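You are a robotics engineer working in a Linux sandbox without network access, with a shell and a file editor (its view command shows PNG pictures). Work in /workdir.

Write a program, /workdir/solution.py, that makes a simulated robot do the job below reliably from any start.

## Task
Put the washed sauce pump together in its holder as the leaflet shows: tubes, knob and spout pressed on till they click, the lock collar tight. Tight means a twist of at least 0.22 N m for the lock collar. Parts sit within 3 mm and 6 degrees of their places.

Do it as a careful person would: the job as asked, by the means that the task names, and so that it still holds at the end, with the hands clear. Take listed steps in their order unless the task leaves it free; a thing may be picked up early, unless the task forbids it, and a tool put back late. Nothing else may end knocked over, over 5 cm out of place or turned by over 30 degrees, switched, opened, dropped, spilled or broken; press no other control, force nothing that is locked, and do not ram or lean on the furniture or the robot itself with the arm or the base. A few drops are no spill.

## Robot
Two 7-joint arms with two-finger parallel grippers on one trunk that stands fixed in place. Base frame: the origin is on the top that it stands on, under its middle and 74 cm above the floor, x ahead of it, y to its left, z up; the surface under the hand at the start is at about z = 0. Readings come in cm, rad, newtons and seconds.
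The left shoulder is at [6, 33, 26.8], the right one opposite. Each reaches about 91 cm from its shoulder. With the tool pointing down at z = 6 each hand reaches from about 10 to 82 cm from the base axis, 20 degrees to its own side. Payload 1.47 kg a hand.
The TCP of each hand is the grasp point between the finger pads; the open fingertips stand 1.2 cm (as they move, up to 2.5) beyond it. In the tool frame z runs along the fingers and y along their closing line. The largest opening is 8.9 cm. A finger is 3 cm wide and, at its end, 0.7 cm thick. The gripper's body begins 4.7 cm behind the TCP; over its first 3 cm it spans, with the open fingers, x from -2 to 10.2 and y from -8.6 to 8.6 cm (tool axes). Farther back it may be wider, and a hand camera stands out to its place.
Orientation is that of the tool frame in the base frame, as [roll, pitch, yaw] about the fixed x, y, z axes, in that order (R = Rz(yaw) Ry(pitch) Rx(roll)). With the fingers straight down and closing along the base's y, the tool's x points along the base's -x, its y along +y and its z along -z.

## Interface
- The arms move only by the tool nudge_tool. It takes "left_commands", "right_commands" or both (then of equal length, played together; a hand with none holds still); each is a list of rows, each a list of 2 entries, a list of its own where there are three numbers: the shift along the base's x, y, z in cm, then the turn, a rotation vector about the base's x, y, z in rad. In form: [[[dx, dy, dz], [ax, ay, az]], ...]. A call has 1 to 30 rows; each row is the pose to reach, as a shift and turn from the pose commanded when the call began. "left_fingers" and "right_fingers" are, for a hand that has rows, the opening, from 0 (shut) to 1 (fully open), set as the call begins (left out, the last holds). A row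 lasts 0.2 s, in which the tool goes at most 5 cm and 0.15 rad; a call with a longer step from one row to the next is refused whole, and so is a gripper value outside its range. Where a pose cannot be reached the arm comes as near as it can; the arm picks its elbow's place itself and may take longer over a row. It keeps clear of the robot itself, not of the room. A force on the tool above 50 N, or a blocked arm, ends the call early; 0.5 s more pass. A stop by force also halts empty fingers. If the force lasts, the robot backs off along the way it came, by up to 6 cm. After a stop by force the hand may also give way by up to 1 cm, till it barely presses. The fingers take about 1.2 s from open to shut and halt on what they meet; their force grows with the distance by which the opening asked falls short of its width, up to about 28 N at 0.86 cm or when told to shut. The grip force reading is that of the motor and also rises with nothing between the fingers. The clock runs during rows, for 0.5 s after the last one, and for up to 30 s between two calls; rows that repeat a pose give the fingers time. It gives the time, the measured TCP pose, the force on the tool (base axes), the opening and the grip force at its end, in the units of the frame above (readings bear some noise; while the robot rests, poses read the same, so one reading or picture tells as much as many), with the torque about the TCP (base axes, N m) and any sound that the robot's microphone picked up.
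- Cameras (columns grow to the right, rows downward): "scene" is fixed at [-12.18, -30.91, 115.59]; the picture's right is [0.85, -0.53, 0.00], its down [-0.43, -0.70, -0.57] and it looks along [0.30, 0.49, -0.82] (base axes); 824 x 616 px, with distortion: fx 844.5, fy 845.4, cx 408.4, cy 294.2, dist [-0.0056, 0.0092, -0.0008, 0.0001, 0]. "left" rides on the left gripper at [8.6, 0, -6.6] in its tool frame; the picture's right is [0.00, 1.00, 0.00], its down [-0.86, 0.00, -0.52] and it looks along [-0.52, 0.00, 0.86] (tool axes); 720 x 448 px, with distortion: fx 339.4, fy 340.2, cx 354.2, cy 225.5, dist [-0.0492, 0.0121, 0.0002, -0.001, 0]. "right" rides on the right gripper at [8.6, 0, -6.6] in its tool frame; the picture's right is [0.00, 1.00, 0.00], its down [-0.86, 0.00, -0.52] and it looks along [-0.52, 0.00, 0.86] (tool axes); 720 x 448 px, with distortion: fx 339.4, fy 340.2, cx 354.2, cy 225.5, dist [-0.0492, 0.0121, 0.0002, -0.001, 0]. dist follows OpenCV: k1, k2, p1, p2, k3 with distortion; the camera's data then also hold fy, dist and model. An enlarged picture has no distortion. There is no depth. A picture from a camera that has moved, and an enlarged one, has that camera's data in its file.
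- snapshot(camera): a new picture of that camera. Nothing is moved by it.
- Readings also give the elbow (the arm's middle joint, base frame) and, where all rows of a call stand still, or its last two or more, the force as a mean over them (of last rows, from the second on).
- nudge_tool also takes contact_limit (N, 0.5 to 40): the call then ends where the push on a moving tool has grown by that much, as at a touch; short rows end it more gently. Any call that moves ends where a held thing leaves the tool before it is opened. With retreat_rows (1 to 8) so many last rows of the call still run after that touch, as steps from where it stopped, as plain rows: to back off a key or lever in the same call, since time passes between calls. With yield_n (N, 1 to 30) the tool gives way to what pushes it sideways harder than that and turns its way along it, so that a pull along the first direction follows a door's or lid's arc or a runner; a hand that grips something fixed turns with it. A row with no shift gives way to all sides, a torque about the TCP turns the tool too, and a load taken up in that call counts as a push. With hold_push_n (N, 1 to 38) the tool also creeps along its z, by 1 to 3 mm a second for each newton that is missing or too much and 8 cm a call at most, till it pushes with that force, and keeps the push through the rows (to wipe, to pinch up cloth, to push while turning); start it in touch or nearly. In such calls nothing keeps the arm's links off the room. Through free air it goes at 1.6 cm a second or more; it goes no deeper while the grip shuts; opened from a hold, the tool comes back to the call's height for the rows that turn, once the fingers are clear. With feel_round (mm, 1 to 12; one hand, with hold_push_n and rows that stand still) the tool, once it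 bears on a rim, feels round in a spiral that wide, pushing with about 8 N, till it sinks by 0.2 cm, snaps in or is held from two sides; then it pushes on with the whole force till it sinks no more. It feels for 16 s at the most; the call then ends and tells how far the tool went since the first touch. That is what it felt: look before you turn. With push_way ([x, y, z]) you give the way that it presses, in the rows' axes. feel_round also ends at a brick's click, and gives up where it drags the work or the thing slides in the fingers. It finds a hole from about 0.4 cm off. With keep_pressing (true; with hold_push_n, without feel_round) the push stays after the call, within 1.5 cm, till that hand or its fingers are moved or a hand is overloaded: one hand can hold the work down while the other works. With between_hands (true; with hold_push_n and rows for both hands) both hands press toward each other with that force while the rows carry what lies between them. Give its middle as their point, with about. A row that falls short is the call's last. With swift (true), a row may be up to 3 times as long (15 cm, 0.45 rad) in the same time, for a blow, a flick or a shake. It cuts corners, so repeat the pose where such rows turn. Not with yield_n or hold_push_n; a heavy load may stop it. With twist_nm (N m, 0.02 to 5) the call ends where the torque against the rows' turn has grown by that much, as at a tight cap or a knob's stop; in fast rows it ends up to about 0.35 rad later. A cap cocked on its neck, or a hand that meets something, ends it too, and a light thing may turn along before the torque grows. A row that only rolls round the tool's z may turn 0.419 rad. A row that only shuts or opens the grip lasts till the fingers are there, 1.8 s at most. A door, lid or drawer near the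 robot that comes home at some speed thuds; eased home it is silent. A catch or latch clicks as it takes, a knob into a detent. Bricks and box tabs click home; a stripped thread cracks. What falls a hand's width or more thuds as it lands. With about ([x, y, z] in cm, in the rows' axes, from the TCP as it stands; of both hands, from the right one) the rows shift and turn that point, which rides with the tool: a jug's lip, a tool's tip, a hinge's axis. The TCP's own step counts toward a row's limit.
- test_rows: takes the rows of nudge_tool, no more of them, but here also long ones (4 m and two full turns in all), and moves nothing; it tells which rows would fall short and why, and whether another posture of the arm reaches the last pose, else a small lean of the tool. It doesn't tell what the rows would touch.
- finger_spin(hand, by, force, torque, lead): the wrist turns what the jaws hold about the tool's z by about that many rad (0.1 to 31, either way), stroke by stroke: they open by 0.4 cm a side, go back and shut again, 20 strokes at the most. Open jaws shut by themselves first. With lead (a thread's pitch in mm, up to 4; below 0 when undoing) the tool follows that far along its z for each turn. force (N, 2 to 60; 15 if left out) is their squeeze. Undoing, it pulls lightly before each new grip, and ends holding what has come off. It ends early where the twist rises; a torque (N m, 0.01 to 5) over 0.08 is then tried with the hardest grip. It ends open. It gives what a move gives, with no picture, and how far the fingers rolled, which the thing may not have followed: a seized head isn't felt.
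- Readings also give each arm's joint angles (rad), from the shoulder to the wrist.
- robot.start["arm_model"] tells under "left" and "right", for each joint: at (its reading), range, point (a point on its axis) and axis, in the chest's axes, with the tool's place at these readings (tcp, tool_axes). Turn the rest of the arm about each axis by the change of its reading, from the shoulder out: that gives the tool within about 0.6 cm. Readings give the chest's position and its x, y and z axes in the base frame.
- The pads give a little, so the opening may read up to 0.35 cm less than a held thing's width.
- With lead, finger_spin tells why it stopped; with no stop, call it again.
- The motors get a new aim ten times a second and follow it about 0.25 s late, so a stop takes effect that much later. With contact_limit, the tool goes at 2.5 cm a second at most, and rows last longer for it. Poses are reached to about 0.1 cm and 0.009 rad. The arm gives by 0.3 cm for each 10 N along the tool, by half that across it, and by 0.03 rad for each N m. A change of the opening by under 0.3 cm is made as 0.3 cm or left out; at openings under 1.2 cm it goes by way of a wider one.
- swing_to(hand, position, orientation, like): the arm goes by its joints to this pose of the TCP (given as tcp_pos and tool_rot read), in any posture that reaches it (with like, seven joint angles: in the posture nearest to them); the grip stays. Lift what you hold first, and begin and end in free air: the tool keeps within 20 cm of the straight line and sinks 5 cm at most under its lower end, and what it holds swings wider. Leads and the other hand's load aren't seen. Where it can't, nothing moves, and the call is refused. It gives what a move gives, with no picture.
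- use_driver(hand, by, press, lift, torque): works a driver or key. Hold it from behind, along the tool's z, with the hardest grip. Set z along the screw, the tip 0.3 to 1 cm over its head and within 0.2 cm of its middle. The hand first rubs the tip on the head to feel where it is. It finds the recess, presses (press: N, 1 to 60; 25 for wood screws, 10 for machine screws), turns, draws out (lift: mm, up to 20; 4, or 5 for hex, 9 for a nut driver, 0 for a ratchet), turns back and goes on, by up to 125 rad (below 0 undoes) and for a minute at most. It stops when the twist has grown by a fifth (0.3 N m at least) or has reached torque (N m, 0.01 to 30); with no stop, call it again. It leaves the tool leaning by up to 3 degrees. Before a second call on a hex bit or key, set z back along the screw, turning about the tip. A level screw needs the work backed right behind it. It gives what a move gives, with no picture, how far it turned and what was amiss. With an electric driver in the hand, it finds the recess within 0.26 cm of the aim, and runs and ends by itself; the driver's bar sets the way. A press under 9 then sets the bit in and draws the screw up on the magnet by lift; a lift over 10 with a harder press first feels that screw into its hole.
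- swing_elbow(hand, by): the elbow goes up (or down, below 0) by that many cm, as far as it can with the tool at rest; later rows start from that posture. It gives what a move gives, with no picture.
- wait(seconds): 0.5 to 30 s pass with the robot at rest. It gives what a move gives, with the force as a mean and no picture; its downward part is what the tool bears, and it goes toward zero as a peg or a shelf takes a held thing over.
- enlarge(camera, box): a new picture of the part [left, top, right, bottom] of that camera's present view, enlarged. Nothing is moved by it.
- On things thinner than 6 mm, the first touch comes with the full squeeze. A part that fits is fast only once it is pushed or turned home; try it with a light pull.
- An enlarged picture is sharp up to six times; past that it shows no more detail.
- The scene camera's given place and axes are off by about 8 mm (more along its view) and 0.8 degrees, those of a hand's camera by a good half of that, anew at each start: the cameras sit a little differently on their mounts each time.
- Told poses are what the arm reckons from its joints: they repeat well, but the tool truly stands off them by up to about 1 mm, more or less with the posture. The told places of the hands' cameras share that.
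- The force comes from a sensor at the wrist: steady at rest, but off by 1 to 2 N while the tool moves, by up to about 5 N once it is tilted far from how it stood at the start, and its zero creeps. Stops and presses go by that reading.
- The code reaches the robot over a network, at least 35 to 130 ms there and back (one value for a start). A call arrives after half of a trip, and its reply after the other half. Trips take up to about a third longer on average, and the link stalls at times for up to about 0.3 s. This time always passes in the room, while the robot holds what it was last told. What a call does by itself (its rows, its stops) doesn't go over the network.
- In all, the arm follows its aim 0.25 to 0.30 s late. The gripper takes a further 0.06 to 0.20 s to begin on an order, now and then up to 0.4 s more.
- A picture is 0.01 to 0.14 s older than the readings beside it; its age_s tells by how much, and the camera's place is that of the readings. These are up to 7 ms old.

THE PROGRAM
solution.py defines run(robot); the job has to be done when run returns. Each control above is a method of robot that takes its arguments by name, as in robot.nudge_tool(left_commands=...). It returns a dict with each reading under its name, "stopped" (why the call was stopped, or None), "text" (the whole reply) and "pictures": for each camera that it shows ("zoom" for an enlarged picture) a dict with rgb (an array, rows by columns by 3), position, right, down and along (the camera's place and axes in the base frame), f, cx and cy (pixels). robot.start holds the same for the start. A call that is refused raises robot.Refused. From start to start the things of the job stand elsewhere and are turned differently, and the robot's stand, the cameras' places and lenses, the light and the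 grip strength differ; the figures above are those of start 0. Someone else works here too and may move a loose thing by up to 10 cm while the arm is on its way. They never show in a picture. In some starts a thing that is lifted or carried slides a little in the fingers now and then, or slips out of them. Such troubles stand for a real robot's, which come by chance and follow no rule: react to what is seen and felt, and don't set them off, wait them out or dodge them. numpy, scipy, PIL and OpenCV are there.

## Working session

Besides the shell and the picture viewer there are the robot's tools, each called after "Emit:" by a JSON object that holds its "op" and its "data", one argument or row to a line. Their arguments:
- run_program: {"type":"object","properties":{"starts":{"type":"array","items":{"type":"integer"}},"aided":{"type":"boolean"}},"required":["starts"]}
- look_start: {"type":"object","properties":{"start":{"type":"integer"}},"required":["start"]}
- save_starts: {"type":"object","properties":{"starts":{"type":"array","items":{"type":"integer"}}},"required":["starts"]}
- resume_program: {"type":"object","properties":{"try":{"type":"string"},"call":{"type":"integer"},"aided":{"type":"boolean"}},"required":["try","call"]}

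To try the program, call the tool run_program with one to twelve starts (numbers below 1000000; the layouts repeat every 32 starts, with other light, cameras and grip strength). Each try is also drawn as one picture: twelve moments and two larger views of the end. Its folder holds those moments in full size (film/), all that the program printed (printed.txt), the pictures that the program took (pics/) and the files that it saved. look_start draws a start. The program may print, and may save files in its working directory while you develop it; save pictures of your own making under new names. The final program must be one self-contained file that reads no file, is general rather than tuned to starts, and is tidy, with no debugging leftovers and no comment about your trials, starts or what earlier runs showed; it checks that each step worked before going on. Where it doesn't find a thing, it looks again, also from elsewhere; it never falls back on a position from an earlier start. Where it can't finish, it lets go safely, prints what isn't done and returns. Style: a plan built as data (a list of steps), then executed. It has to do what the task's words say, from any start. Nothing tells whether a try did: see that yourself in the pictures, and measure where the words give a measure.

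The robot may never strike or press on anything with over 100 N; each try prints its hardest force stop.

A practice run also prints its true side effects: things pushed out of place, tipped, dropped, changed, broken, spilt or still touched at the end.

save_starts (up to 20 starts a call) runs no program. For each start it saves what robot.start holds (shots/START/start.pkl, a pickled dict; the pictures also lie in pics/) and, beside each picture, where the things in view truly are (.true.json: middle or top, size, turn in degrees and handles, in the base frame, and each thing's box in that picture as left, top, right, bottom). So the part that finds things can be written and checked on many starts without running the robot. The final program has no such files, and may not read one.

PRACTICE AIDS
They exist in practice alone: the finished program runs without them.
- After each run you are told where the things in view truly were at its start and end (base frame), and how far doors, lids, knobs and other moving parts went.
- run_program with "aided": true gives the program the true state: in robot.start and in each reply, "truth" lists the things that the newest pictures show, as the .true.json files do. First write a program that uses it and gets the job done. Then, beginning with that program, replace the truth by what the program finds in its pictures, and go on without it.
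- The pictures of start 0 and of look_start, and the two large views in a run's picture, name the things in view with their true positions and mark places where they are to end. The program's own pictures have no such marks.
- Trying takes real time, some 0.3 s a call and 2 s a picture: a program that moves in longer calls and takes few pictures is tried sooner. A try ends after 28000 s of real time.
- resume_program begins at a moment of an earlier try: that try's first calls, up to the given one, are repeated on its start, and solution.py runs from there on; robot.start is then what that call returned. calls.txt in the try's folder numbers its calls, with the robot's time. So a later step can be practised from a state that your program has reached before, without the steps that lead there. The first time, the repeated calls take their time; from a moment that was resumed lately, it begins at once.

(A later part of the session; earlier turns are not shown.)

```bash
cd /workdir && cat src/g_building.py
```

```text
# ---------------------------------------------------------------- building

PARKING = pose((12, -66, 38), downward(0.0))        # where the right hand waits
WORK_YAW = -np.pi / 2       # parts are built in with the hand's camera on this side of the station
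TRIES = 8
# What is added to the aim (x, y in the station's frame) at each try to set a part on.
NUDGES = ((0, 0), (0, 0), (0, 0.1), (0, 0), (0, -0.1), (0.1, 0), (0, 0), (-0.1, 0), (0, 0.2), (0, 0), (0, -0.2), (0, 0.1))
# How far each guide may stand aside at its lower end, and how far it may lean.
PLAY = {"foot": (0.2, 0.004), "barrel": (0.15, 0.02), "tube": (0.15, 0.02), "plunger": (0.15, 0.04)}
HARDEST = 47.0              # N: the hardest press
FLANGED = ("barrel", "tube")        # the parts that the fingertips press by a flange
STIFFNESS = 17.0            # N for each cm that the hand is told to go into what it presses on
GIVE = 0.015                # cm that the hand gives way for each N that pushes it sideways
STROKE = 0.9                # the hand turns the collar from so far on one side of WORK_YAW to the other
# N m: the twist at which the collar begins to seat, the least that is accepted, and the one aimed at.
SNUG, ENOUGH, TIGHT = 0.11, 0.26, 0.33


@dataclass(frozen=True)
class Step:
    """A step of the job.  Heights are those of the part over its seat."""
    part: str
    action: str             # the method of Builder that does it
    onto: tuple = ()        # what guides the part on its way down, each with the height at which they meet
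    home: float = 0.0       # below this height it is on, and may be let go or pressed or screwed home
    peek: tuple = (0, 0, 0)     # how far aside (in tool axes) it is held while its place is looked at
    firm: float = 9.0       # N: so hard it may be pushed on a rim to slide in
    rests_on: str = ""      # a hidden part that it must be felt to come down on

    @property
    def clear(self):
        """The height from which the part is lowered."""
        return self.onto[0][1] + 3


class Builder:
    """Carries out the steps of the plan."""

    def __init__(self, robot):
        self.rig = Rig(robot)
        self.arm, self.scene = self.rig.left, Scene(self.rig)
        self.handler = Handler(self.scene)
        self.done, self.misses = set(), Counter()
        self.free = np.zeros(3)     # the force reading with nothing touched
        self.trim = np.zeros(3)     # what is added to the aim while a part is lowered

    def has_done(self, step):
        return step in self.done and (step.part in self.scene.built or not step.onto)

    def carry_out(self, step):
        """Tries a step; False if it has not worked."""
        self.done.discard(step)
        try:
            self.handler.empty_hand()
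            getattr(self, step.action)(step)
            self.done.add(step)
        except Trouble as trouble:
            print(f"{step.action} {step.part}: {trouble}")
        return step in self.done

    def withdraw(self):
        """Lets go of anything that is still held, and lifts the hand clear."""
        arm = self.arm
        for action in (self.handler.empty_hand, self.put_down_here, lambda: arm.fingers(arm.width + 0.8),
                       lambda: arm.rise(GATE - arm.tool[2, 3])):
            try:
                action()
            except Trouble as trouble:
                print(f"withdraw: {trouble}")

    def put_down_here(self):
        if self.arm.load and not self.arm.load_gone:
            self.arm.sink(shifted(self.arm.aim, -(self.arm.held.points(0.5)[:, 2].min() + 0.5) * UP), 0.3, 3)
            self.handler.let_go(0.8)
        self.arm.load = None

    # -- getting ready

    def survey(self, _):
        """Parks the right hand, and finds the holder, the rack, the leaflet and the parts."""
        scene, right = self.scene, self.rig.right
        found = scene.find_station()
        if np.linalg.norm(right.tool[:3, 3] - PARKING[:3, 3]) > 2:
            right.go(PARKING, Relief([Thing("leaflet", pose((50, y, 0))) for y in (-50, -10, 30, 70)]), floor=28)
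        if not found:
            self.arm.go(turned(shifted(self.arm.aim, 2 * UP), 0.5 * UP, self.arm.aim[:3, 3]), Relief([]), floor=GATE)
            raise Trouble("the holder was not seen")
        views = scene.tour(SURVEY)
        if len(views) < 4 or not scene.calibrate(views):
            raise Trouble("the holder does not fit the pictures")
        scene.take_stock(views)

    def clear_foot(self, _):
        """Moves away what lies on the foot or stands too near it."""
        scene = self.scene
        for name in WANTED:
            for _ in range(TRIES):
                self.handler.locate(name)
                if not scene.crowds_the_foot(scene.parts[name]):
                    break
                self.handler.move_aside(name)
            else:
                raise Trouble(f"the {kind_of(name)} could not be moved away")

    def lay_ready(self, step):
        self.handler.make_handy(step.part)

    # -- bringing a part to its place

    def height(self, step):
        return self.arm.held.T[2, 3] - self.scene.seat(step.part)[2, 3]

    def tool_for(self, step, height):
        """The tool pose at which the part in the hand stands upright so far over its seat."""
        seat, load = shifted(self.scene.seat(step.part), height * UP), self.arm.load
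        if load.kind not in KEYED:
            seat[:3, :3] = self.scene.foot.T[:3, :3] @ spin(azimuth(downward(WORK_YAW) @ load.T[:3, 0]))
        return seat @ inverse(load.T)

    def aside(self, name, z):
        """How far from its place a guide stands at a height over the table."""
        if name == "foot":
            return np.zeros(3)
        part = self.scene.parts[name]
        along = min(z - part.T[2, 3], part.shape.solids[-1].high[2])
        return (part.T[:3, 3] + along * part.T[:3, 2] - self.scene.seat(name)[:3, 3]) * [1, 1, 0]

    def way(self, step, height):
        """The tool pose at which the part in the hand is in line with its guides, so far over its seat."""
        scene, tool = self.scene, self.tool_for(step, height)
        (first, _), (last, mouth) = step.onto[0], step.onto[-1]
        a, b = (self.aside(name, scene.seat(step.part)[2, 3] + height) for name in (first, last))
        share = ramp(height - mouth, 0.3, 1.5)
        if first != last:
            p, q = (scene.seat(name)[:3, 3] * [1, 1, 0] for name in (first, last))
            tool = turned(tool, np.cross(q - p, b - a) / ((q - p) @ (q - p) + 0.01), share * p + (1 - share) * q)
        return shifted(tool, share * a + (1 - share) * b + self.trim)

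    def measure_guide(self, name, view):
        """Fits the foot or a part that is built in to a picture."""
        scene, (shift, tilt) = self.scene, PLAY[name]
        thing = scene.foot if name == "foot" else scene.parts[name]
        seen, others = Thing(thing.kind, thing.T), [*scene.things(without=thing), self.arm.held]
        if fit(seen, [view], [shift, shift, 0.01, tilt, tilt, 0.01], shift + 8 * tilt, others, pivot=thing.T[:3, 3]) > 0.3:
            thing.T = pose(seen.T[:3, 3] * [1, 1, 0], spin(azimuth(seen.T[:3, 0]))) if name == "foot" else seen.T

    def line_up(self, step):
        """Brings the part over its place by a picture of both."""
        arm, scene = self.arm, self.scene
        over = self.tool_for(step, step.clear)
        peek = over @ pose(step.peek)
        if np.linalg.norm((arm.aim - over)[:2, 3]) < 1 and np.linalg.norm(turn_between(arm.aim, over)) < 0.2:
            arm.travel(arm.line(arm.aim, shifted(arm.aim, (peek - arm.aim)[2, 3] * UP), peek))
        elif not arm.go(peek, Relief(scene.things()), [over, self.tool_for(step, 0)]):
            raise Trouble("the arm found no way to the pump")
        rims = [scene.seat(step.part if name == "foot" else name)[:3, 3] * [1, 1, 0] + 2 * circle(2, 1)
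                + (scene.seat(step.part)[2, 3] + mouth - 1.5) * UP for name, mouth in step.onto]
        view = scene.picture(arm.held.points(1.0), *rims)
        if not (scene.measure_load(view, [0.05, 0.03, 0.4, 0.005, 0.02, 0.02])
                or scene.measure_load(view, [0.5, 0.05, 0.8, 0.01, 0.15, 0.1])):
            raise Trouble(f"the {arm.load.kind} does not sit in the fingers as it should")
        for name, _ in step.onto:
            self.measure_guide(name, view)
        start = self.way(step, step.clear - 0.2)
        arm.travel(arm.line(arm.aim, shifted(start, (arm.aim - start)[2, 3] * UP), start))
        self.free = arm.read("force")

    def clicked(self):
        """Whether a snap was heard since the part was taken."""
        return any("snap" in sound for sound in self.rig.heard)

    def push(self, limit, depth, stride):
        """Presses straight down bit by bit, giving way to sideways forces, up to a force or a depth or a snap."""
        arm, hold = self.arm, self.arm.tool[:3, 3]
        for _ in range(int((limit / STIFFNESS + depth) / stride) + 4):
            force = arm.read("force") - self.free
            if force[2] > limit or arm.tool[2, 3] < hold[2] - depth or self.clicked():
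                break
            hold += GIVE * force * [1, 1, 0]
            aside = (0.6 * (hold - arm.tool[:3, 3]) + GIVE * force) * [1, 1, 0]
            if arm.run([shifted(arm.aim, aside - stride * UP)] * 3):
                break

    def relax(self):
        """Takes the push off without moving what is held."""
        self.arm.move(shifted(self.arm.aim, (self.arm.tool - self.arm.aim)[:3, 3] + 0.03 * UP))

    def lower(self, step, end):
        """Lowers the part along its way to the height end or to where it rests; False if it stands on a rim."""
        arm = self.arm
        nudge, stops = self.trim.copy(), [mouth + over for _, mouth in step.onto for over in (1.9, 1.1, 0.45)] + [end]
        for _ in range(len(stops) + 8):
            stop = next((stop for stop in stops if stop < self.height(step) - 0.25), end)
            if not arm.run([self.way(step, height) for height in steps(self.height(step), stop, 0.25)[1:]], contact_limit=3):
                if stop == end:
                    return True
                self.trim += ((arm.aim @ arm.load.T - arm.held.T)[:3, 3] + nudge - self.trim) * [0.6, 0.6, 0]
                continue
            touch = arm.tool[:3, 3]
            if self.height(step) > step.home:
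                self.push(step.firm, 0.25, 0.12)
            if self.height(step) <= step.home:
                return True
            given = (arm.tool[:3, 3] - touch) * [1, 1, 0]
            nudge, self.trim = nudge + given, self.trim + given
            if arm.tool[2, 3] > touch[2] - 0.15 or np.linalg.norm(nudge) > 0.45:
                break
        return False

    def set_on(self, step, end=-0.8):
        """Takes the part and brings it down onto its place, unless it is there already."""
        arm, scene = self.arm, self.scene
        if step.part in scene.built:
            return None
        self.handler.make_handy(step.part)
        if not self.handler.take(step.part, True):
            self.handler.move_aside(step.part)
            raise Trouble("the arm found no way to the part")
        self.rig.heard.clear()
        try:
            for _ in range(3):
                self.trim = scene.foot.T[:3, :2] @ NUDGES[self.misses[step] % len(NUDGES)]
                self.line_up(step)
                if self.lower(step, end):
                    return None
                self.misses[step] += 1
            raise Trouble("it would not go on")
        except Trouble:
            if np.linalg.norm((arm.held.T - scene.seat(step.part))[:2, 3]) > 1:
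                raise
            if not arm.load_gone:
                self.lift_off(step)
                raise
        self.leave(step)
        return self.check(step, step.home)

    def lift_off(self, step):
        self.arm.rise(step.clear - step.peek[2] - self.height(step))

    def let_go(self, step, gap):
        """Opens the fingers, and notes the part as standing on its place."""
        if self.arm.load:
            place, seat = self.arm.held.T[:2, 3], self.scene.seat(step.part)
            if step.action != "drop_in":
                seat[:2, 3] = place
            self.handler.let_go(gap)
            self.scene.parts[step.part].T = seat
            self.scene.built.add(step.part)

    def leave(self, step):
        """Lets go of the part on its place, and lifts the hand over the pump."""
        self.let_go(step, 0.6)
        top = max(self.scene.parts[name].points(0.5)[:, 2].max() for name in self.scene.built)
        self.arm.rise(max(top, 6) + 4 - self.arm.aim[2, 3])

    def check(self, step, high=0.0):
        """Makes sure by pictures that a part sits on its place, or no more than `high` over it."""
        arm, scene, part = self.arm, self.scene, self.scene.parts[step.part]
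        place = part.T
        for turn in (STROKE, -2 * STROKE, 0):
            view = scene.picture(part.points(1.0))
            for height in np.arange(0, high + 0.1, 0.4):
                part.T = shifted(place, height * UP)
                fit(part, [view], [0.15, 0.15, 0.02, 0.01, 0.01, 0.03], 0.2, scene.things(without=part))
                score, sight = scene.shown(part, [view])
                if score > 0.4 or sight < 0.18:
                    part.T = shifted(part.T, -height * UP) if score > 0.4 else place
                    return
            arm.travel(arm.line(arm.aim, turned(shifted(arm.aim, 1.5 * UP), turn * UP, arm.aim[:3, 3])))
        scene.lose(step.part)
        raise Trouble("it is not seen on its place")

    # -- the ways to build a part in

    def drop_in(self, step):
        """Holds the part into its place as far as the fingers allow, and lets it go."""
        self.set_on(step, end=step.home - 0.1)
        self.leave(step)
        self.check(step)

    def slide_on(self, step):
        """Slides the part down its guides till it rests."""
        self.set_on(step)
        if self.arm.load and self.height(step) < -0.55 and step.rests_on:
            self.lift_off(step)
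            self.scene.lose(step.rests_on)
            raise Trouble(f"the {step.rests_on} was not felt under it")
        if self.arm.load and self.height(step) > 0.15:
            self.push(8, self.height(step), 0.15)
            self.relax()
        self.leave(step)
        self.check(step)

    def press_on(self, step):
        """Presses a part home till it clicks: in the grip as hard as that holds, and else from on top."""
        self.set_on(step)
        if self.arm.load:
            self.push(HARDEST if step.part in FLANGED else 12, 2.0, 0.2)
            self.relax()
        self.leave(step)
        if not self.clicked():
            self.press_from_above(step)
        self.check(step, 0 if self.clicked() else step.home)
        if not self.clicked():
            raise Trouble("it did not click")

    def press_from_above(self, step):
        """Presses on a part's top with the fingertips."""
        arm, part, opening = self.arm, self.scene.parts[step.part], 2.6 * (step.part == "barrel")
        top = pose(apply(part.T, part.shape.solids[0].high[2] * UP[None])[0] + tip(opening) * UP,
                   self.scene.foot.T[:3, :3] @ downward(WORK_YAW))
        over = shifted(top, (step.home + 0.6) * UP)
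        arm.fingers(opening)
        arm.travel(arm.line(arm.aim, shifted(top, (arm.aim - top)[2, 3] * UP), over))
        arm.settle(over)
        self.free = arm.read("force")
        arm.sink(shifted(arm.aim, -(step.home + 1.1) * UP), 0.2, 3)
        self.push(HARDEST, 2.0, 0.2)
        self.relax()
        self.leave(step)
        arm.fingers(5)

    def screw_on(self, step):
        """Sets the collar on the thread and turns it, stroke by stroke, until it is tight."""
        arm, scene, width = self.arm, self.scene, FITTING["collar"][0]
        self.set_on(step)
        if arm.load:
            axis = apply(arm.tool, arm.load.T[None, :3, 3] * [1, 0, 1])[0] * [1, 1, 0]
            self.push(2.0, 0.3, 0.1)
            self.turn(axis, STROKE, 0.05)
            self.let_go(step, 0.4)
        else:
            axis = scene.parts[step.part].T[:3, 3] * [1, 1, 0]
            arm.fingers(width + 0.8)
        grip = pose(axis + (scene.seat(step.part)[2, 3] + 2.9) * UP, scene.foot.T[:3, :3] @ downward(WORK_YAW + STROKE))
        arm.travel(arm.line(arm.aim, shifted(grip, (arm.aim - grip)[2, 3] * UP)))
        twists = [0.0]
        while not (tight := twists[-1] > TIGHT or sum(twist > ENOUGH for twist in twists) > 2) and len(twists) < 25:
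            arm.travel(arm.line(arm.aim, grip))
            zero = arm.read("wrist_torque")[2]
            arm.fingers(width - SQUEEZE)
            snug = twists[-1] > SNUG or self.turn(axis, 2 * STROKE, 0.12) or arm.read("wrist_torque")[2] - zero > SNUG
            twists.append(self.tighten(axis, zero) if snug else 0.0)
            arm.fingers(width + 0.8)
        self.leave(step)
        self.check(step, 0 if tight else step.home)
        if not tight:
            raise Trouble("it did not get tight")

    def turn(self, axis, angle, drop):
        """Turns the hand clockwise about an upright axis; gives the reason if it was stopped."""
        arm = self.arm
        return arm.run([shifted(turned(arm.aim, -part * angle * UP, axis), -part * drop * UP)
                        for part in steps(0, 1, 0.061 / angle)[1:]], twist_nm=SNUG + 0.02)

    def tighten(self, axis, zero):
        """Turns on in small steps while that takes some twist, until it is tight; gives the twist that is held."""
        arm, twists = self.arm, []
        while len(twists) < 6 or (len(twists) < 30 and max(twists[-3:]) > SNUG):
            arm.run([turned(arm.aim, -0.008 * UP, axis)] * 3)
            twists.append(arm.read("wrist_torque")[2] - zero)
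            if twists[-1] > TIGHT:
                return twists[-1]
        return np.median(twists[-5:])
```

```bash
cd /workdir && cat dev/harness.py dev/build.sh dev/x.sh dev/resume.py dev/x1.py dev/edit.py dev/plantest.py dev/sum.py dev/fin.py dev/tw.py dev/rec.py; ls dev; ls runs | tail -20; df -h . | tail -1
```

```text
# ======== dev harness
import pickle,time,traceback
np.set_printoptions(precision=2,suppress=True,linewidth=200)
NAMES={'valve ball':'ball','return spring':'spring','plunger':'plunger','pump cover':'cover','portion ring':'ring','outlet tube':'tube','lock collar':'collar','red knob':'knob','swivel spout':'spout','pump barrel':'barrel','valve foot':'foot'}
DEV=dict(log='log.txt',truth=[],spy=None)
def log(*a):
    with open(DEV['log'],'a') as f: print(*a,file=f)
def _pack(r):
    r=dict(r)
    if r.get('pictures'): r['pictures']={n:{**p,'rgb':cv2.imencode('.png',p['rgb'])[1]} for n,p in r['pictures'].items()}
    return r
class Spy:
    def __init__(s,robot,record=True):
        s.r=robot; s.start=robot.start; s.Refused=robot.Refused; s.n=0; DEV['spy']=s
        s.out=open('replies.pkl','wb') if record else None
        if s.out: pickle.dump(_pack(robot.start),s.out)
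    def __getattr__(s,name):
        def f(**k):
            s.n+=1
            try: r=getattr(s.r,name)(**k)
            except s.r.Refused as e:
                if s.out: pickle.dump((name,str(e)),s.out); s.out.flush()
                log(s.n,name,'REFUSED',str(e)[:200]); raise
            if s.out: pickle.dump((name,_pack(r)),s.out); s.out.flush()
            if r.get('truth'): DEV['truth']=r['truth']
            h='right' if 'right_commands' in k or k.get('hand')=='right' else 'left'
            opt=' '.join(f"{a.split('_')[-1]}={round(b,2) if isinstance(b,float) else b}" for a,b in k.items() if 'commands' not in a and a not in('position','orientation','like','hand'))
            if name=='wait': pass
            elif h+'_tcp_pos' in r:
                extra={a:str(b)[:80] for a,b in r.items() if a not in('stopped','text','t','truth','pictures','chest position','chest axes') and not a.startswith(('left_','right_')) and 'joints allow' not in a and 'so far' not in a and 'stopped in' not in a}
                st=(r['stopped'] or '').replace('the force on the tool changed by as much as was asked','touch').replace('stopped in ','').replace(' (left hand)','').split(';')[0][:70]
                log(s.n,f"t{r['t']:.0f}",name[:2]+h[0],len(k.get(h+'_commands',())),opt,'p',*r[h+'_tcp_pos'],'r',*r[h+'_tool_rot'],'F',*r[h+'_force'],'M',*r[h+'_wrist_torque'],'w',r[h+'_grip_width'],st,extra or '')
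            elif name=='test_rows':
                if 'every row' not in r['text']: log(s.n,'test',h,r['text'][:200].replace('\n',' '))
            else: log(s.n,name,opt)
            return r
        return f
def _vs(thing):
    c=[t for t in DEV['truth'] if NAMES.get(t['name'])==thing.kind]
    s=f"{thing.middle} lean {np.degrees(lean(thing.T)):.1f}"
    if not c: return s
    t=min(c,key=lambda t:np.linalg.norm(t['centre']-thing.middle))
    return s+f" err {thing.middle-t['centre']} tilt {t['tilt']}"
def _wrap(owner,name,after):
    old=getattr(owner,name)
    def new(*a,**k):
        r=old(*a,**k); after(r,*a,**k); return r
    setattr(owner,name,new)
_search,_fit=search,fit
def search(kind,*a):
    DEV['quiet']=True; th,sc=_search(kind,*a); DEV['quiet']=False
    log('  SEARCH',kind,f'{sc:.2f}',th and _vs(th)); return th,sc
def fit(thing,views,slack,*a,**k):
    T0=thing.T; m0=thing.middle; q=_fit(thing,views,slack,*a,**k)
    if len(views)==1 and np.any(slack): log('  fit',thing.kind,f'q {q:.2f} moved',thing.middle-m0,np.degrees(turn_between(T0,thing.T)).round(1),'at',_vs(thing))
    return q
_wrap(Scene,'shown',lambda r,s,p,v:log('  shown',p.kind,f'{r[0]:.2f} sight {r[1]:.2f} views {len(v)}'))
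_wrap(Scene,'calibrate',lambda r,s,v:log('  CALIB',r,len(v),s.station.T[:3,3],s.mount_error[:3,3],len(s.leaflets)))
_wrap(Handler,'approach',lambda r,s,p,fit_:log('  APPROACH',p.kind,fit_,r and f'w {r.width:.1f} open {r.opening:.1f} tilt {np.degrees(np.pi-lean(p.T@r.T)):.0f}'))
_wrap(Builder,'lower',lambda r,s,st,*a:log('  LOWER',st.part,r,f'height {s.height(st):.2f}','held',s.arm.held.T[:2,3],'trim',s.trim))
_wrap(Builder,'line_up',lambda r,s,st:log('  LINEUP',st.part,s.trim,'held',s.arm.held.T[:3,3],'targets',*[(s.way(st,m+.3)@s.arm.load.T)[:2,3] for _,m in st.onto],'load y',round(s.arm.load.T[1,3],2)))
_carry=Builder.carry_out
def _carry_out(s,step):
    DEV['step']=step.action+' '+step.part; log(f'== {step.action} {step.part} call {DEV["spy"].n} cpu {time.process_time():.0f}'); return _carry(s,step)
Builder.carry_out=_carry_out
_print=print
def print(*a,**k):
    if 'file' in k: return _print(*a,**k)
    log('!!',*a); _print(*a)
_run=run
def run(robot):
    try: _run(Spy(robot))
    except Exception: log('CRASH',traceback.format_exc()); raise
    log(f'END cpu {time.process_time():.0f}')
def _dump(view,s,*a,**k):
    with open(DEV.get('states','states.pkl'),'ab') as f:
        pickle.dump(dict(n=DEV['spy'].n,parts={n:(p.kind,p.T) for n,p in s.parts.items()},built=set(s.built),station=s.station.T,foot=s.foot.T,leaflets=[l.T for l in s.leaflets],
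                         load=s.arm.load and (s.arm.load.kind,s.arm.load.T),mount_error=s.mount_error.copy(),step=DEV.get('step'),aim=s.arm.aim),f)
_wrap(Scene,'picture',_dump)
cd /workdir; cat src/[a-z]_*.py dev/harness.py > solution.py; python -m py_compile solution.py && python -m pyflakes solution.py 2>/dev/null | grep -v redefinition | head
# build solution.py for an experiment: bash dev/x.sh file.py
cd /workdir; cat src/[a-z]_*.py dev/harness.py dev/resume.py $1 > solution.py; python -m py_compile solution.py

# ======== resume harness
import sys; sys.path.insert(0,'/workdir/dev')
from rec import stream,unpack
def restore(robot,d,call,upto=None,load=True):
    """Builder as at the last picture before `call` of run directory d; steps before `upto` (part, action) count as done."""
    d='/workdir/runs/'+d; first=unpack(next(stream(d+'/replies.pkl')))
    st=[x for x in stream(d+'/states.pkl') if x['n']<=call][-1]
    now=robot.start; robot.start=first
    B=Builder(Spy(robot)); sc=B.scene
    B.rig.call('wait',seconds=0.5); B.arm.aim=B.arm.tool; B.rig.right.aim=B.rig.right.tool
    sc.station,sc.foot=Thing('station',st['station']),Thing('foot',st['foot']); sc.leaflets=[Thing('leaflet',T) for T in st['leaflets']]
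    sc.parts={k:Thing(*p) for k,p in st['parts'].items()}; sc.built=set(st['built']); sc.mount_error[:]=st['mount_error']
    if load and st['load']:
        B.arm.load=Thing(*st['load']); B.arm.load_width=B.arm.width
        B.handler.holding=next(n for n in WANTED if n not in sc.parts and kind_of(n)==st['load'][0])
    if upto: B.done=set(itertools.takewhile(lambda s:(s.part,s.action)!=upto,PLAN))
    return B
def go_on(B,until=None):
    troubles=Counter()
    while (left := [step for step in PLAN if not B.has_done(step)]) and troubles[left[0]] < TRIES and left[0].part!=until:
        troubles[left[0]] += not B.carry_out(left[0])
    if not until: B.withdraw()
    print('left',[s.part for s in left])
def where(B,tag='',names=('barrel','cover','collar','tube','plunger','foot','knob','spout'),camera='left'):
    r=B.rig.call('snapshot',camera=camera)
    log('  TRUTH',tag,' | '.join(f"{NAMES[x['name']]} {x['centre']} y{x['yaw']:.0f} t{x['tilt']}" for x in r['truth'] if NAMES.get(x['name']) in names and np.linalg.norm((x['centre']-B.scene.foot.T[:3,3])[:2])<7))
def run(robot):
    B=restore(robot,'020_start169',728,load=False); a=B.arm; sc=B.scene
    axis=np.array([30.09,33.42,0]); grip=lambda y:pose(axis+14.3*UP,sc.foot.T[:3,:3]@downward(WORK_YAW+y))
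    where(B,'begin')
    a.move(grip(STROKE)); a.fingers(3.7)
    a.run([turned(a.aim,-x*UP,axis) for x in steps(0,1.6,0.06)[1:]]); where(B,'1.6')
    a.fingers(5.5); a.move(grip(0.25)); a.fingers(3.7); where(B,'regrip')
    for k in range(20):
        a.run([turned(a.aim,-x*UP,axis) for x in (0.015,0.03)])
        m=a.read('wrist_torque')[2]
        if m>0.1: where(B,f'step {k} {m}')
        if m>0.38: break
    for k in range(4):
        B.rig.call('wait',seconds=1.0); log('hold',a.read('wrist_torque'),a.read('force'))
    where(B,'held')
    a.fingers(5.5); where(B,'open'); a.rise(8); where(B,'up')
class F:
    def __init__(s,p): s.p='/workdir/src/'+p; s.s=open(s.p).read()
    def rep(s,a,b):
        assert s.s.count(a)==1,(a,s.s.count(a)); s.s=s.s.replace(a,b); s.save()
    def between(s,a,b,new):
        assert s.s.count(a)==1,(a,s.s.count(a))
        i=s.s.index(a); j=len(s.s) if b is None else s.s.index(b,i+1); s.s=s.s[:i]+new+s.s[j:]; s.save()
    def save(s): open(s.p,'w').write(s.s)
exec(open('/workdir/dev/vis.py').read())
def scene_for(s):
    d=rundir(s); R=FakeRobot(d); B=Builder(R); sc=B.scene
    f=pickle.load(open(f'/workdir/dev/found/{s}.pkl','rb'))
    if 'readings' not in f:
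        f['readings']={k:v for k,v in pics(d)[-1]['readings'].items() if k!='pictures'}; pickle.dump(f,open(f'/workdir/dev/found/{s}.pkl','wb'))
    B.rig.readings.update(f['readings']); B.arm.aim=B.arm.tool
    sc.station,sc.foot=Thing('station',f['station']),Thing('foot',f['station']); sc.leaflets=[Thing('leaflet',f['leaflet'])]
    sc.parts={n:Thing(*p) for n,p in f['parts'].items()}
    return B
def simulate(B,label,verbose=True):
    sc,H=B.scene,B.handler; out=[]; t0=time.time(); st={}
    def take(name,fitting):
        part=sc.parts[name]
        for c,g in itertools.islice(H.grasps(part,False,sc.things(without=part)),40):
            pl=next(H.good_places(part,g),None)
            if pl is not None:
                out.append(f"{name} {np.degrees(lean(part.T)):.0f}>{np.degrees(lean(pl)):.0f} c{c:.1f} g{(g.opening-g.width)/2:.1f} t{np.degrees(np.pi-lean(part.T@g.T)):.0f}/{np.degrees(np.pi-lean(pl@g.T)):.0f}"+(f' w{g.width}' if g.width!=FITTING[part.kind][0] else ''))
                part.T=pl; return True
        out.append(f'({name} none)'); return False
    H.take=take; H.set_down=lambda:None; H.locate=lambda n:None
    for step in PLAN[1:]:
        try:
            if step.action=='clear_foot': B.clear_foot(step); continue
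            H.make_handy(step.part)
            if step.onto: sc.parts[step.part].T=sc.seat(step.part); sc.built.add(step.part)
            elif step.part==PLAN[[p.action for p in PLAN].index('press_on')-1].part: out.append('#')
        except (Trouble,KeyError) as e: out.append(f'**{e}**'); break
    bad='**' in ''.join(out)
    print(label,f'{time.time()-t0:.0f}s',' | '.join(out) if verbose or bad else len(out)-1,flush=True); return bad
if __name__=='__main__':
    for s in sys.argv[1:]: simulate(scene_for(int(s)),s)
"""summary of runs: python dev/sum.py START..."""
import sys,re,glob
for s in sys.argv[1:]:
    d=sorted(glob.glob(f'/workdir/runs/*_start{s}'))[-1]; L=open(d+'/log.txt').read().splitlines()
    print('#####',s,d.split('/')[-1]); step=''; out=[]
    for l in L:
        if l.startswith('=='): step=l.split(' call')[0][3:]; n=l.split('call ')[1].split()[0]
        m=re.match(r'(\d+) ',l)
        if m: n=m.group(1)
        if l.startswith(('!!','CRASH','END')) or 'REFUSED' in l: out.append(f'[{n}] {l[:150]}')
        elif l.startswith('  LOWER') and 'False' in l: out.append(f'[{n}] {l.strip()}')
        elif 'passed its limit' in l or 'blocked' in l: out.append(f'[{n}] {step}: '+re.sub(r'.* w [\d.]+ ','',l)[:90])
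        elif "'heard'" in l and 'snap' not in l: out.append(f'[{n}] {step}: '+l[l.index('{'):][:90])
        elif "'heard'" in l: out.append(f"[{n}] {step} snap F "+' '.join(l.split(' F ')[1].split()[:3]))
    print('\n'.join(out)); print('moves:',sum('APPROACH' in l and 'False' in l for l in L),'searches:',sum('SEARCH' in l for l in L),'last',L[-2][:20])
"""last true poses of the parts at the pump, relative to their places: python dev/fin.py START..."""
import sys; sys.path.insert(0,'/workdir/dev')
from rec import *
for s in sys.argv[1:]:
    last={}; foot=None
    for n,r in enumerate(stream(rdir(s)+'/replies.pkl')):
        T=(r if n==0 else r[1]); T=T.get('truth') if isinstance(T,dict) else None
        for t in T or []:
            if t['name']=='valve foot' and foot is None: foot=np.array([round(t['centre'][0]),round(t['centre'][1]*2)/2,0])
        for t in T or []:
            if foot is not None and np.linalg.norm((t['centre']-foot)[:2])<8 and t['centre'][2]>2:
                k=t['name'].split()[-1]; k+=str(int(t['centre'][2]>14.3)) if k=='ring' else str(int(t['centre'][1]<foot[1])) if k=='ball' else ''
                last[k]=(n,np.array(t['centre'])-foot,t['yaw'],t['tilt'])
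    print('#',s,' | '.join(f"{k}@{n} {c[0]:.1f},{c[1]:.1f},{c[2]:.1f} t{t}"+(f' y{y:.0f}' if k in('cover','spout','foot') else '') for k,(n,c,y,t) in last.items() if 'ball' not in k))
"""twist history of the collar: python dev/tw.py START..."""
import sys,re,glob
for s in sys.argv[1:]:
    d=sorted(glob.glob(f'/workdir/runs/*_start{s}'))[-1]; L=open(d+'/log.txt').read().splitlines()
    on=False; out=[]
    for l in L:
        if l.startswith('=='): on='screw_on' in l
        m=re.match(r'(\d+) t\d+ nul (\d+) (\S*) ?p (\S+) (\S+) (\S+) r \S+ \S+ (\S+) F (\S+) (\S+) (\S+) M (\S+) (\S+) (\S+) w (\S+)',l)
        if on and m:
            n,rows,opt,x,y,z,yaw,fx,fy,fz,mx,my,mz,w=m.groups()
            if opt.startswith('nm'): out.append(f'\n  [{n}] stroke {yaw} {mz}{"!" if "torque grew" in l else ""}:')
            elif opt.startswith('fingers') and float(w)<5: out.append(f'|grip')
            elif rows=='3' and not opt and float(z)<14.7 and float(w)<5: out.append(f'{float(mz)*100:.0f}'+('' if abs(float(fx))+abs(float(fy))<3 else '*'))
    print('#',s,' '.join(out))
import pickle,cv2,glob,numpy as np
def stream(p):
    with open(p,'rb') as f:
        while True:
            try: yield pickle.load(f)
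            except (EOFError,pickle.UnpicklingError): return
def unpack(r):
    if isinstance(r,dict) and r.get('pictures'): r=dict(r); r['pictures']={n:{**p,'rgb':cv2.imdecode(p['rgb'],1)} for n,p in r['pictures'].items()}
    return r
def rdir(s): return sorted(glob.glob(f'/workdir/runs/*_start{s}'))[-1] if str(s).isdigit() else s
class Replay:
    class Refused(Exception): pass
    def __init__(s,d): s.it=stream(d+'/replies.pkl'); s.start=unpack(next(s.it))
    def __getattr__(s,name):
        def f(**k):
            n,r=next(s.it); assert n==name,(n,name)
            if isinstance(r,str): raise s.Refused(r)
            return unpack(r)
        return f
class Run:
    """Recorded run: at(n) gives (Builder with state at picture call n, view, truth)."""
    def __init__(s,start,S):
        s.d=rdir(start); s.R=list(stream(s.d+'/replies.pkl')); s.states={x['n']:x for x in stream(s.d+'/states.pkl')}; s.S=S
    def at(s,n):
        S=s.S; st=s.states[n]
        class Rb: start=unpack(s.R[0])
        B=S.Builder(Rb); sc=B.scene
        for k in (*range(1,12),n-1):
            if isinstance(s.R[k][1],dict): B.rig.readings.update({a:b for a,b in s.R[k][1].items() if a!='pictures'})
        sc.station,sc.foot=S.Thing('station',st['station']),S.Thing('foot',st['foot']); sc.leaflets=[S.Thing('leaflet',T) for T in st['leaflets']]
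        sc.parts={k:S.Thing(*p) for k,p in st['parts'].items()}; sc.built=set(st['built']); sc.mount_error[:]=st['mount_error']
        B.arm.load=st['load'] and S.Thing(*st['load']); B.arm.aim=st['aim']
        r=unpack(s.R[n][1]); return B,sc.view(list(r['pictures'].values())[0]),r.get('truth')
__pycache__
armfit.py
ba0.pkl
ba0.py
base0.py
build.sh
chk.py
collect.py
data.py
dims.py
drops.py
e1.py
e2.py
e3.py
e4.py
e5.py
edit.py
fin.py
findall.sh
findtest.py
found
harness.py
lib.py
m0.png
m1.png
m2.png
meas.py
meas2.py
mech.py
montage.py
plantest.py
proto.py
rec.py
res1.py
resume.py
sttest.py
sum.py
synth.py
t1.py
td1.py
topdown.py
truthscene.py
tw.py
v1.py
v2.py
vis.py
x.sh
x1.py
017_start152
017_start153
017_start154
017_start155
017_start156
017_start157
017_start158
017_start159
018_start160
018_start161
018_start162
018_start163
019_start164
019_start165
019_start166
020_start167
020_start168
020_start169
020_start170
021_start169
/dev/vda        252G  3.6G   78G   5% /
```

```bash
cd /workdir && cut -c1-210 runs/021_start169/log.txt | tail -50; python dev/tw.py 160 161 164 167 168 170
```

```text
6 snapshot camera=left
  TRUTH 1.6 plunger [30.1, 33.4, 13.6] y5 t0 | cover [30.1, 31.4, 10.9] y-92 t0 | barrel [30.0, 33.4, 7.6] y-69 t0 | tube [30.0, 28.4, 8.6] y-150 t0 | collar [30.0, 33.4, 12.2] y53 t0 | foot [30.0, 31.4, 2.3] y
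7 t1044 nul 1 fingers=0.62 p 30.06 33.47 14.34 r -3.14 0.004 -2.267 F 0.6 -0.2 -0.1 M 0.02 0.09 0.0 w 5.53  
8 t1046 nul 8  p 30.08 33.45 14.29 r -3.14 0.005 -1.317 F 0.4 -0.1 0.0 M 0.01 0.07 0.01 w 5.53  
9 t1048 nul 1 fingers=0.42 p 30.07 33.45 14.3 r -3.14 0.005 -1.317 F 0.2 -0.2 0.1 M 0.03 0.05 0.02 w 4.64  
10 snapshot camera=left
  TRUTH regrip plunger [30.1, 33.4, 13.6] y5 t0 | cover [30.1, 31.4, 10.9] y-92 t0 | barrel [30.1, 33.4, 7.6] y-69 t0 | tube [30.0, 28.4, 8.6] y-150 t0 | collar [30.1, 33.4, 12.2] y53 t0 | foot [30.0, 31.4, 2.3
11 t1049 nul 2  p 30.08 33.45 14.3 r -3.14 0.005 -1.348 F 0.5 -0.3 0.0 M 0.04 0.06 0.03 w 4.64  
12 t1050 nul 2  p 30.08 33.45 14.3 r -3.141 0.005 -1.375 F 0.6 -0.2 -0.3 M 0.05 0.09 0.05 w 4.64  
13 t1051 nul 2  p 30.08 33.46 14.3 r -3.141 0.004 -1.405 F 0.5 0.0 -0.1 M 0.04 0.06 0.06 w 4.64  
14 t1052 nul 2  p 30.08 33.46 14.3 r -3.141 0.004 -1.433 F 0.5 -0.3 -0.1 M 0.05 0.09 0.1 w 4.64  
15 t1053 nul 2  p 30.08 33.46 14.3 r 3.141 0.003 -1.463 F 0.0 -0.4 -0.3 M 0.04 0.01 0.13 w 4.64  
16 snapshot camera=left
  TRUTH step 4 0.13 plunger [30.1, 33.4, 13.6] y5 t0 | cover [30.1, 31.4, 10.9] y-92 t0 | barrel [30.1, 33.4, 7.6] y-69 t0 | tube [30.0, 28.4, 8.6] y-150 t0 | collar [30.1, 33.5, 12.2] y44 t0 | foot [30.0, 31.4
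17 t1054 nul 2  p 30.08 33.47 14.29 r -3.141 0.004 -1.494 F 0.5 -0.6 0.0 M 0.02 0.08 0.18 w 4.64  
18 snapshot camera=left
  TRUTH step 5 0.18 plunger [30.1, 33.4, 13.6] y5 t0 | cover [30.1, 31.4, 10.9] y-92 t0 | barrel [30.1, 33.4, 7.6] y-70 t0 | tube [30.0, 28.4, 8.6] y-150 t0 | collar [30.1, 33.5, 12.2] y43 t0 | foot [30.0, 31.4
19 t1055 nul 2  p 30.08 33.48 14.29 r 3.141 0.003 -1.522 F 0.6 -0.2 -0.4 M 0.05 0.1 0.18 w 4.64  
20 snapshot camera=left
  TRUTH step 6 0.18 plunger [30.1, 33.4, 13.6] y4 t0 | cover [30.0, 31.4, 10.9] y-93 t0 | barrel [30.1, 33.5, 7.6] y-70 t0 | tube [30.0, 28.4, 8.6] y-150 t0 | collar [30.1, 33.5, 12.2] y41 t0 | foot [30.0, 31.4
21 t1056 nul 2  p 30.08 33.48 14.29 r 3.142 0.004 -1.553 F 0.6 -0.5 0.1 M 0.06 0.09 0.11 w 4.61  
22 snapshot camera=left
  TRUTH step 7 0.11 plunger [30.1, 33.4, 13.6] y4 t0 | cover [30.0, 31.4, 10.9] y-93 t0 | barrel [30.1, 33.5, 7.6] y-70 t0 | tube [30.0, 28.5, 8.6] y-150 t0 | collar [30.1, 33.5, 12.2] y41 t0 | foot [30.0, 31.4
23 t1057 nul 2  p 30.08 33.49 14.3 r 3.141 0.004 -1.587 F 0.2 -0.1 0.1 M 0.01 0.02 0.11 w 4.61  
24 snapshot camera=left
  TRUTH step 8 0.11 plunger [30.1, 33.4, 13.6] y4 t0 | cover [30.0, 31.4, 10.9] y-93 t0 | barrel [30.1, 33.5, 7.6] y-70 t0 | tube [30.0, 28.5, 8.6] y-150 t0 | collar [30.1, 33.5, 12.2] y41 t0 | foot [30.0, 31.5
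25 t1058 nul 2  p 30.07 33.46 14.3 r -3.141 0.004 -1.618 F 0.5 0.3 0.5 M 0.08 0.02 0.14 w 4.55  
26 snapshot camera=left
  TRUTH step 9 0.14 plunger [30.1, 33.4, 13.6] y4 t0 | cover [30.0, 31.4, 10.9] y-93 t0 | barrel [30.1, 33.5, 7.6] y-70 t0 | tube [30.0, 28.5, 8.6] y-150 t0 | collar [30.1, 33.5, 12.2] y41 t0 | foot [30.0, 31.4
27 t1059 nul 2  p 30.09 33.47 14.3 r 3.14 0.004 -1.642 F 0.9 0.0 -0.2 M 0.0 0.1 0.28 w 4.55  
28 snapshot camera=left
  TRUTH step 10 0.28 plunger [30.1, 33.4, 13.6] y4 t0 | cover [30.0, 31.4, 10.9] y-93 t0 | barrel [30.1, 33.5, 7.6] y-70 t0 | tube [30.0, 28.5, 8.6] y-151 t0 | collar [30.1, 33.5, 12.2] y40 t0 | foot [30.0, 31.
29 t1060 nul 2  p 30.1 33.48 14.3 r 3.138 0.002 -1.668 F 1.0 0.1 -0.1 M 0.0 0.07 0.35 w 4.55  
30 snapshot camera=left
  TRUTH step 11 0.35 plunger [30.1, 33.4, 13.6] y4 t0 | cover [30.0, 31.5, 10.9] y-93 t0 | barrel [30.1, 33.5, 7.6] y-71 t0 | tube [29.9, 28.5, 8.6] y-151 t0 | collar [30.1, 33.5, 12.2] y39 t0 | foot [30.0, 31.
31 t1062 nul 2  p 30.13 33.48 14.31 r 3.138 0.004 -1.695 F 1.9 -0.3 -0.3 M 0.0 0.1 0.42 w 4.55  
32 snapshot camera=left
  TRUTH step 12 0.42 plunger [30.1, 33.4, 13.6] y4 t0 | cover [30.1, 31.5, 10.9] y-94 t1 | barrel [30.1, 33.5, 7.6] y-71 t1 | tube [29.9, 28.5, 8.6] y-151 t0 | collar [30.1, 33.5, 12.2] y37 t1 | foot [30.0, 31.
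hold [0.05 0.08 0.34] [ 2.2 -0.4  0. ]
hold [0.02 0.06 0.3 ] [ 2.1 -0.2  0.1]
hold [0.07 0.09 0.28] [ 2.1 -0.5  0. ]
hold [0.06 0.08 0.26] [ 2.1 -0.4  0.2]
37 snapshot camera=left
  TRUTH held plunger [30.1, 33.4, 13.6] y4 t0 | cover [30.0, 31.5, 10.9] y-94 t1 | barrel [30.1, 33.5, 7.6] y-71 t1 | tube [29.9, 28.5, 8.6] y-151 t0 | collar [30.1, 33.5, 12.2] y37 t1 | foot [30.0, 31.5, 2.3] 
38 t1069 nul 1 fingers=0.62 p 30.06 33.4 14.3 r -3.136 0.0 -1.709 F 0.4 -0.3 -0.5 M 0.04 0.06 0.01 w 5.47  
39 snapshot camera=left
  TRUTH open plunger [30.1, 33.4, 13.6] y4 t0 | cover [30.1, 31.4, 10.9] y-94 t1 | barrel [30.1, 33.5, 7.6] y-71 t1 | tube [29.9, 28.5, 8.6] y-151 t0 | collar [30.2, 33.5, 12.2] y37 t1 | foot [30.0, 31.5, 2.3] 
40 t1070 nul 3  p 30.08 33.42 22.33 r -3.135 0.0 -1.709 F 0.6 -0.4 -0.3 M 0.06 0.07 0.02 w 5.47  
41 snapshot camera=left
  TRUTH up plunger [30.1, 33.4, 13.6] y4 t0 | cover [30.1, 31.4, 10.9] y-94 t1 | barrel [30.1, 33.5, 7.6] y-71 t1 | tube [29.9, 28.5, 8.6] y-151 t0 | collar [30.2, 33.5, 12.2] y37 t1 | foot [30.0, 31.5, 2.3] y-
# 160 |grip 
  [785] stroke -2.473 0.03: |grip 
  [789] stroke -2.468 0.04: |grip 
  [793] stroke -2.468 0.03: |grip 
  [797] stroke -2.468 0.05: |grip 
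  [801] stroke -2.468 0.04: |grip 
  [805] stroke -2.465 0.05: |grip 
  [809] stroke -2.466 0.04: |grip 
  [813] stroke -2.468 0.04: |grip 
  [817] stroke -2.472 0.04: |grip 
  [821] stroke -2.466 0.05: |grip 
  [825] stroke -2.464 0.06: |grip 
  [829] stroke -0.778 -0.2!: 0 16 16 18 20 21 25 24 29 28 25 27* 25 21 |grip 
  [847] stroke -0.675 -0.22!: 16 16 15 20 20 26 40
# 161 |grip 
  [484] stroke -2.475 0.04: |grip 
  [488] stroke -2.47 0.04: |grip 
  [492] stroke -2.473 0.04: |grip 
  [496] stroke -2.47 0.04: |grip 
  [500] stroke -2.473 0.03: |grip 
  [504] stroke -2.466 0.01: |grip 
  [508] stroke -2.466 0.04: |grip 
  [512] stroke -2.466 0.0: |grip 
  [516] stroke -2.473 0.02: |grip 
  [520] stroke -2.466 0.0: |grip 
  [524] stroke -2.463 0.15: |grip 
  [528] stroke -0.735 -0.18!: 1 23 37 54
# 164 |grip 
  [883] stroke -2.471 0.04: |grip 
  [888] stroke -2.466 0.0: |grip 
  [892] stroke -2.471 0.03: |grip 
  [896] stroke -2.47 0.03: |grip 
  [900] stroke -2.47 0.03: |grip 
  [904] stroke -2.471 0.0: |grip 
  [908] stroke -2.464 0.02: |grip 
  [912] stroke -2.47 -0.01: |grip 
  [916] stroke -2.47 0.03: |grip 
  [920] stroke -2.464 0.03: |grip 
  [924] stroke -2.468 0.05: |grip 
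  [928] stroke -0.876 -0.11!: -1 14 16 18 19 22 12 23 28 29 35
# 167 |grip 
  [646] stroke -2.47 0.02: |grip 
  [651] stroke -2.469 0.02: |grip 
  [655] stroke -2.47 0.03: |grip 
  [659] stroke -2.47 -0.04: |grip 
  [663] stroke -2.47 0.02: |grip 
  [667] stroke -2.47 0.0: |grip 
  [671] stroke -2.468 0.03: |grip 
  [675] stroke -2.466 0.01: |grip 
  [679] stroke -2.472 0.03: |grip 
  [683] stroke -2.468 0.02: |grip 
  [687] stroke -2.405 -0.16!: -1 14 14 13 15 16 18 19 19 20 18 17 16 16 3 7 8 |grip 
  [708] stroke -0.665 -0.24!: -2 18 22 31 30 34
# 168 |grip -1 
  [542] stroke -2.468 0.03: |grip 
  [547] stroke -2.47 0.02: |grip 
  [551] stroke -2.473 0.01: |grip 
  [555] stroke -2.47 0.01: |grip 
  [559] stroke -2.472 0.02: |grip 
  [563] stroke -2.473 -0.01: |grip 
  [567] stroke -2.471 -0.02: |grip 
  [571] stroke -2.473 0.01: |grip 
  [575] stroke -2.475 0.02: |grip 
  [579] stroke -2.471 0.01: |grip 
  [583] stroke -2.469 -0.1!: -3 15 17 17 18 16 20 23 22 24 28 31 33
# 170 |grip 
  [1122] stroke -2.475 0.02: |grip 
  [1127] stroke -2.466 0.03: |grip 
  [1131] stroke -2.473 0.02: |grip 
  [1135] stroke -2.473 0.0: |grip 
  [1139] stroke -2.471 0.02: |grip 
  [1143] stroke -2.47 0.02: |grip 
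  [1147] stroke -2.466 0.0: |grip 
  [1151] stroke -2.468 0.03: |grip 
  [1155] stroke -2.471 0.02: |grip 
  [1159] stroke -2.47 0.03: |grip 
  [1163] stroke -2.466 0.0: |grip 
  [1167] stroke -0.918 -0.22!: 1 15 15 18 24 19 25 31* 34
```

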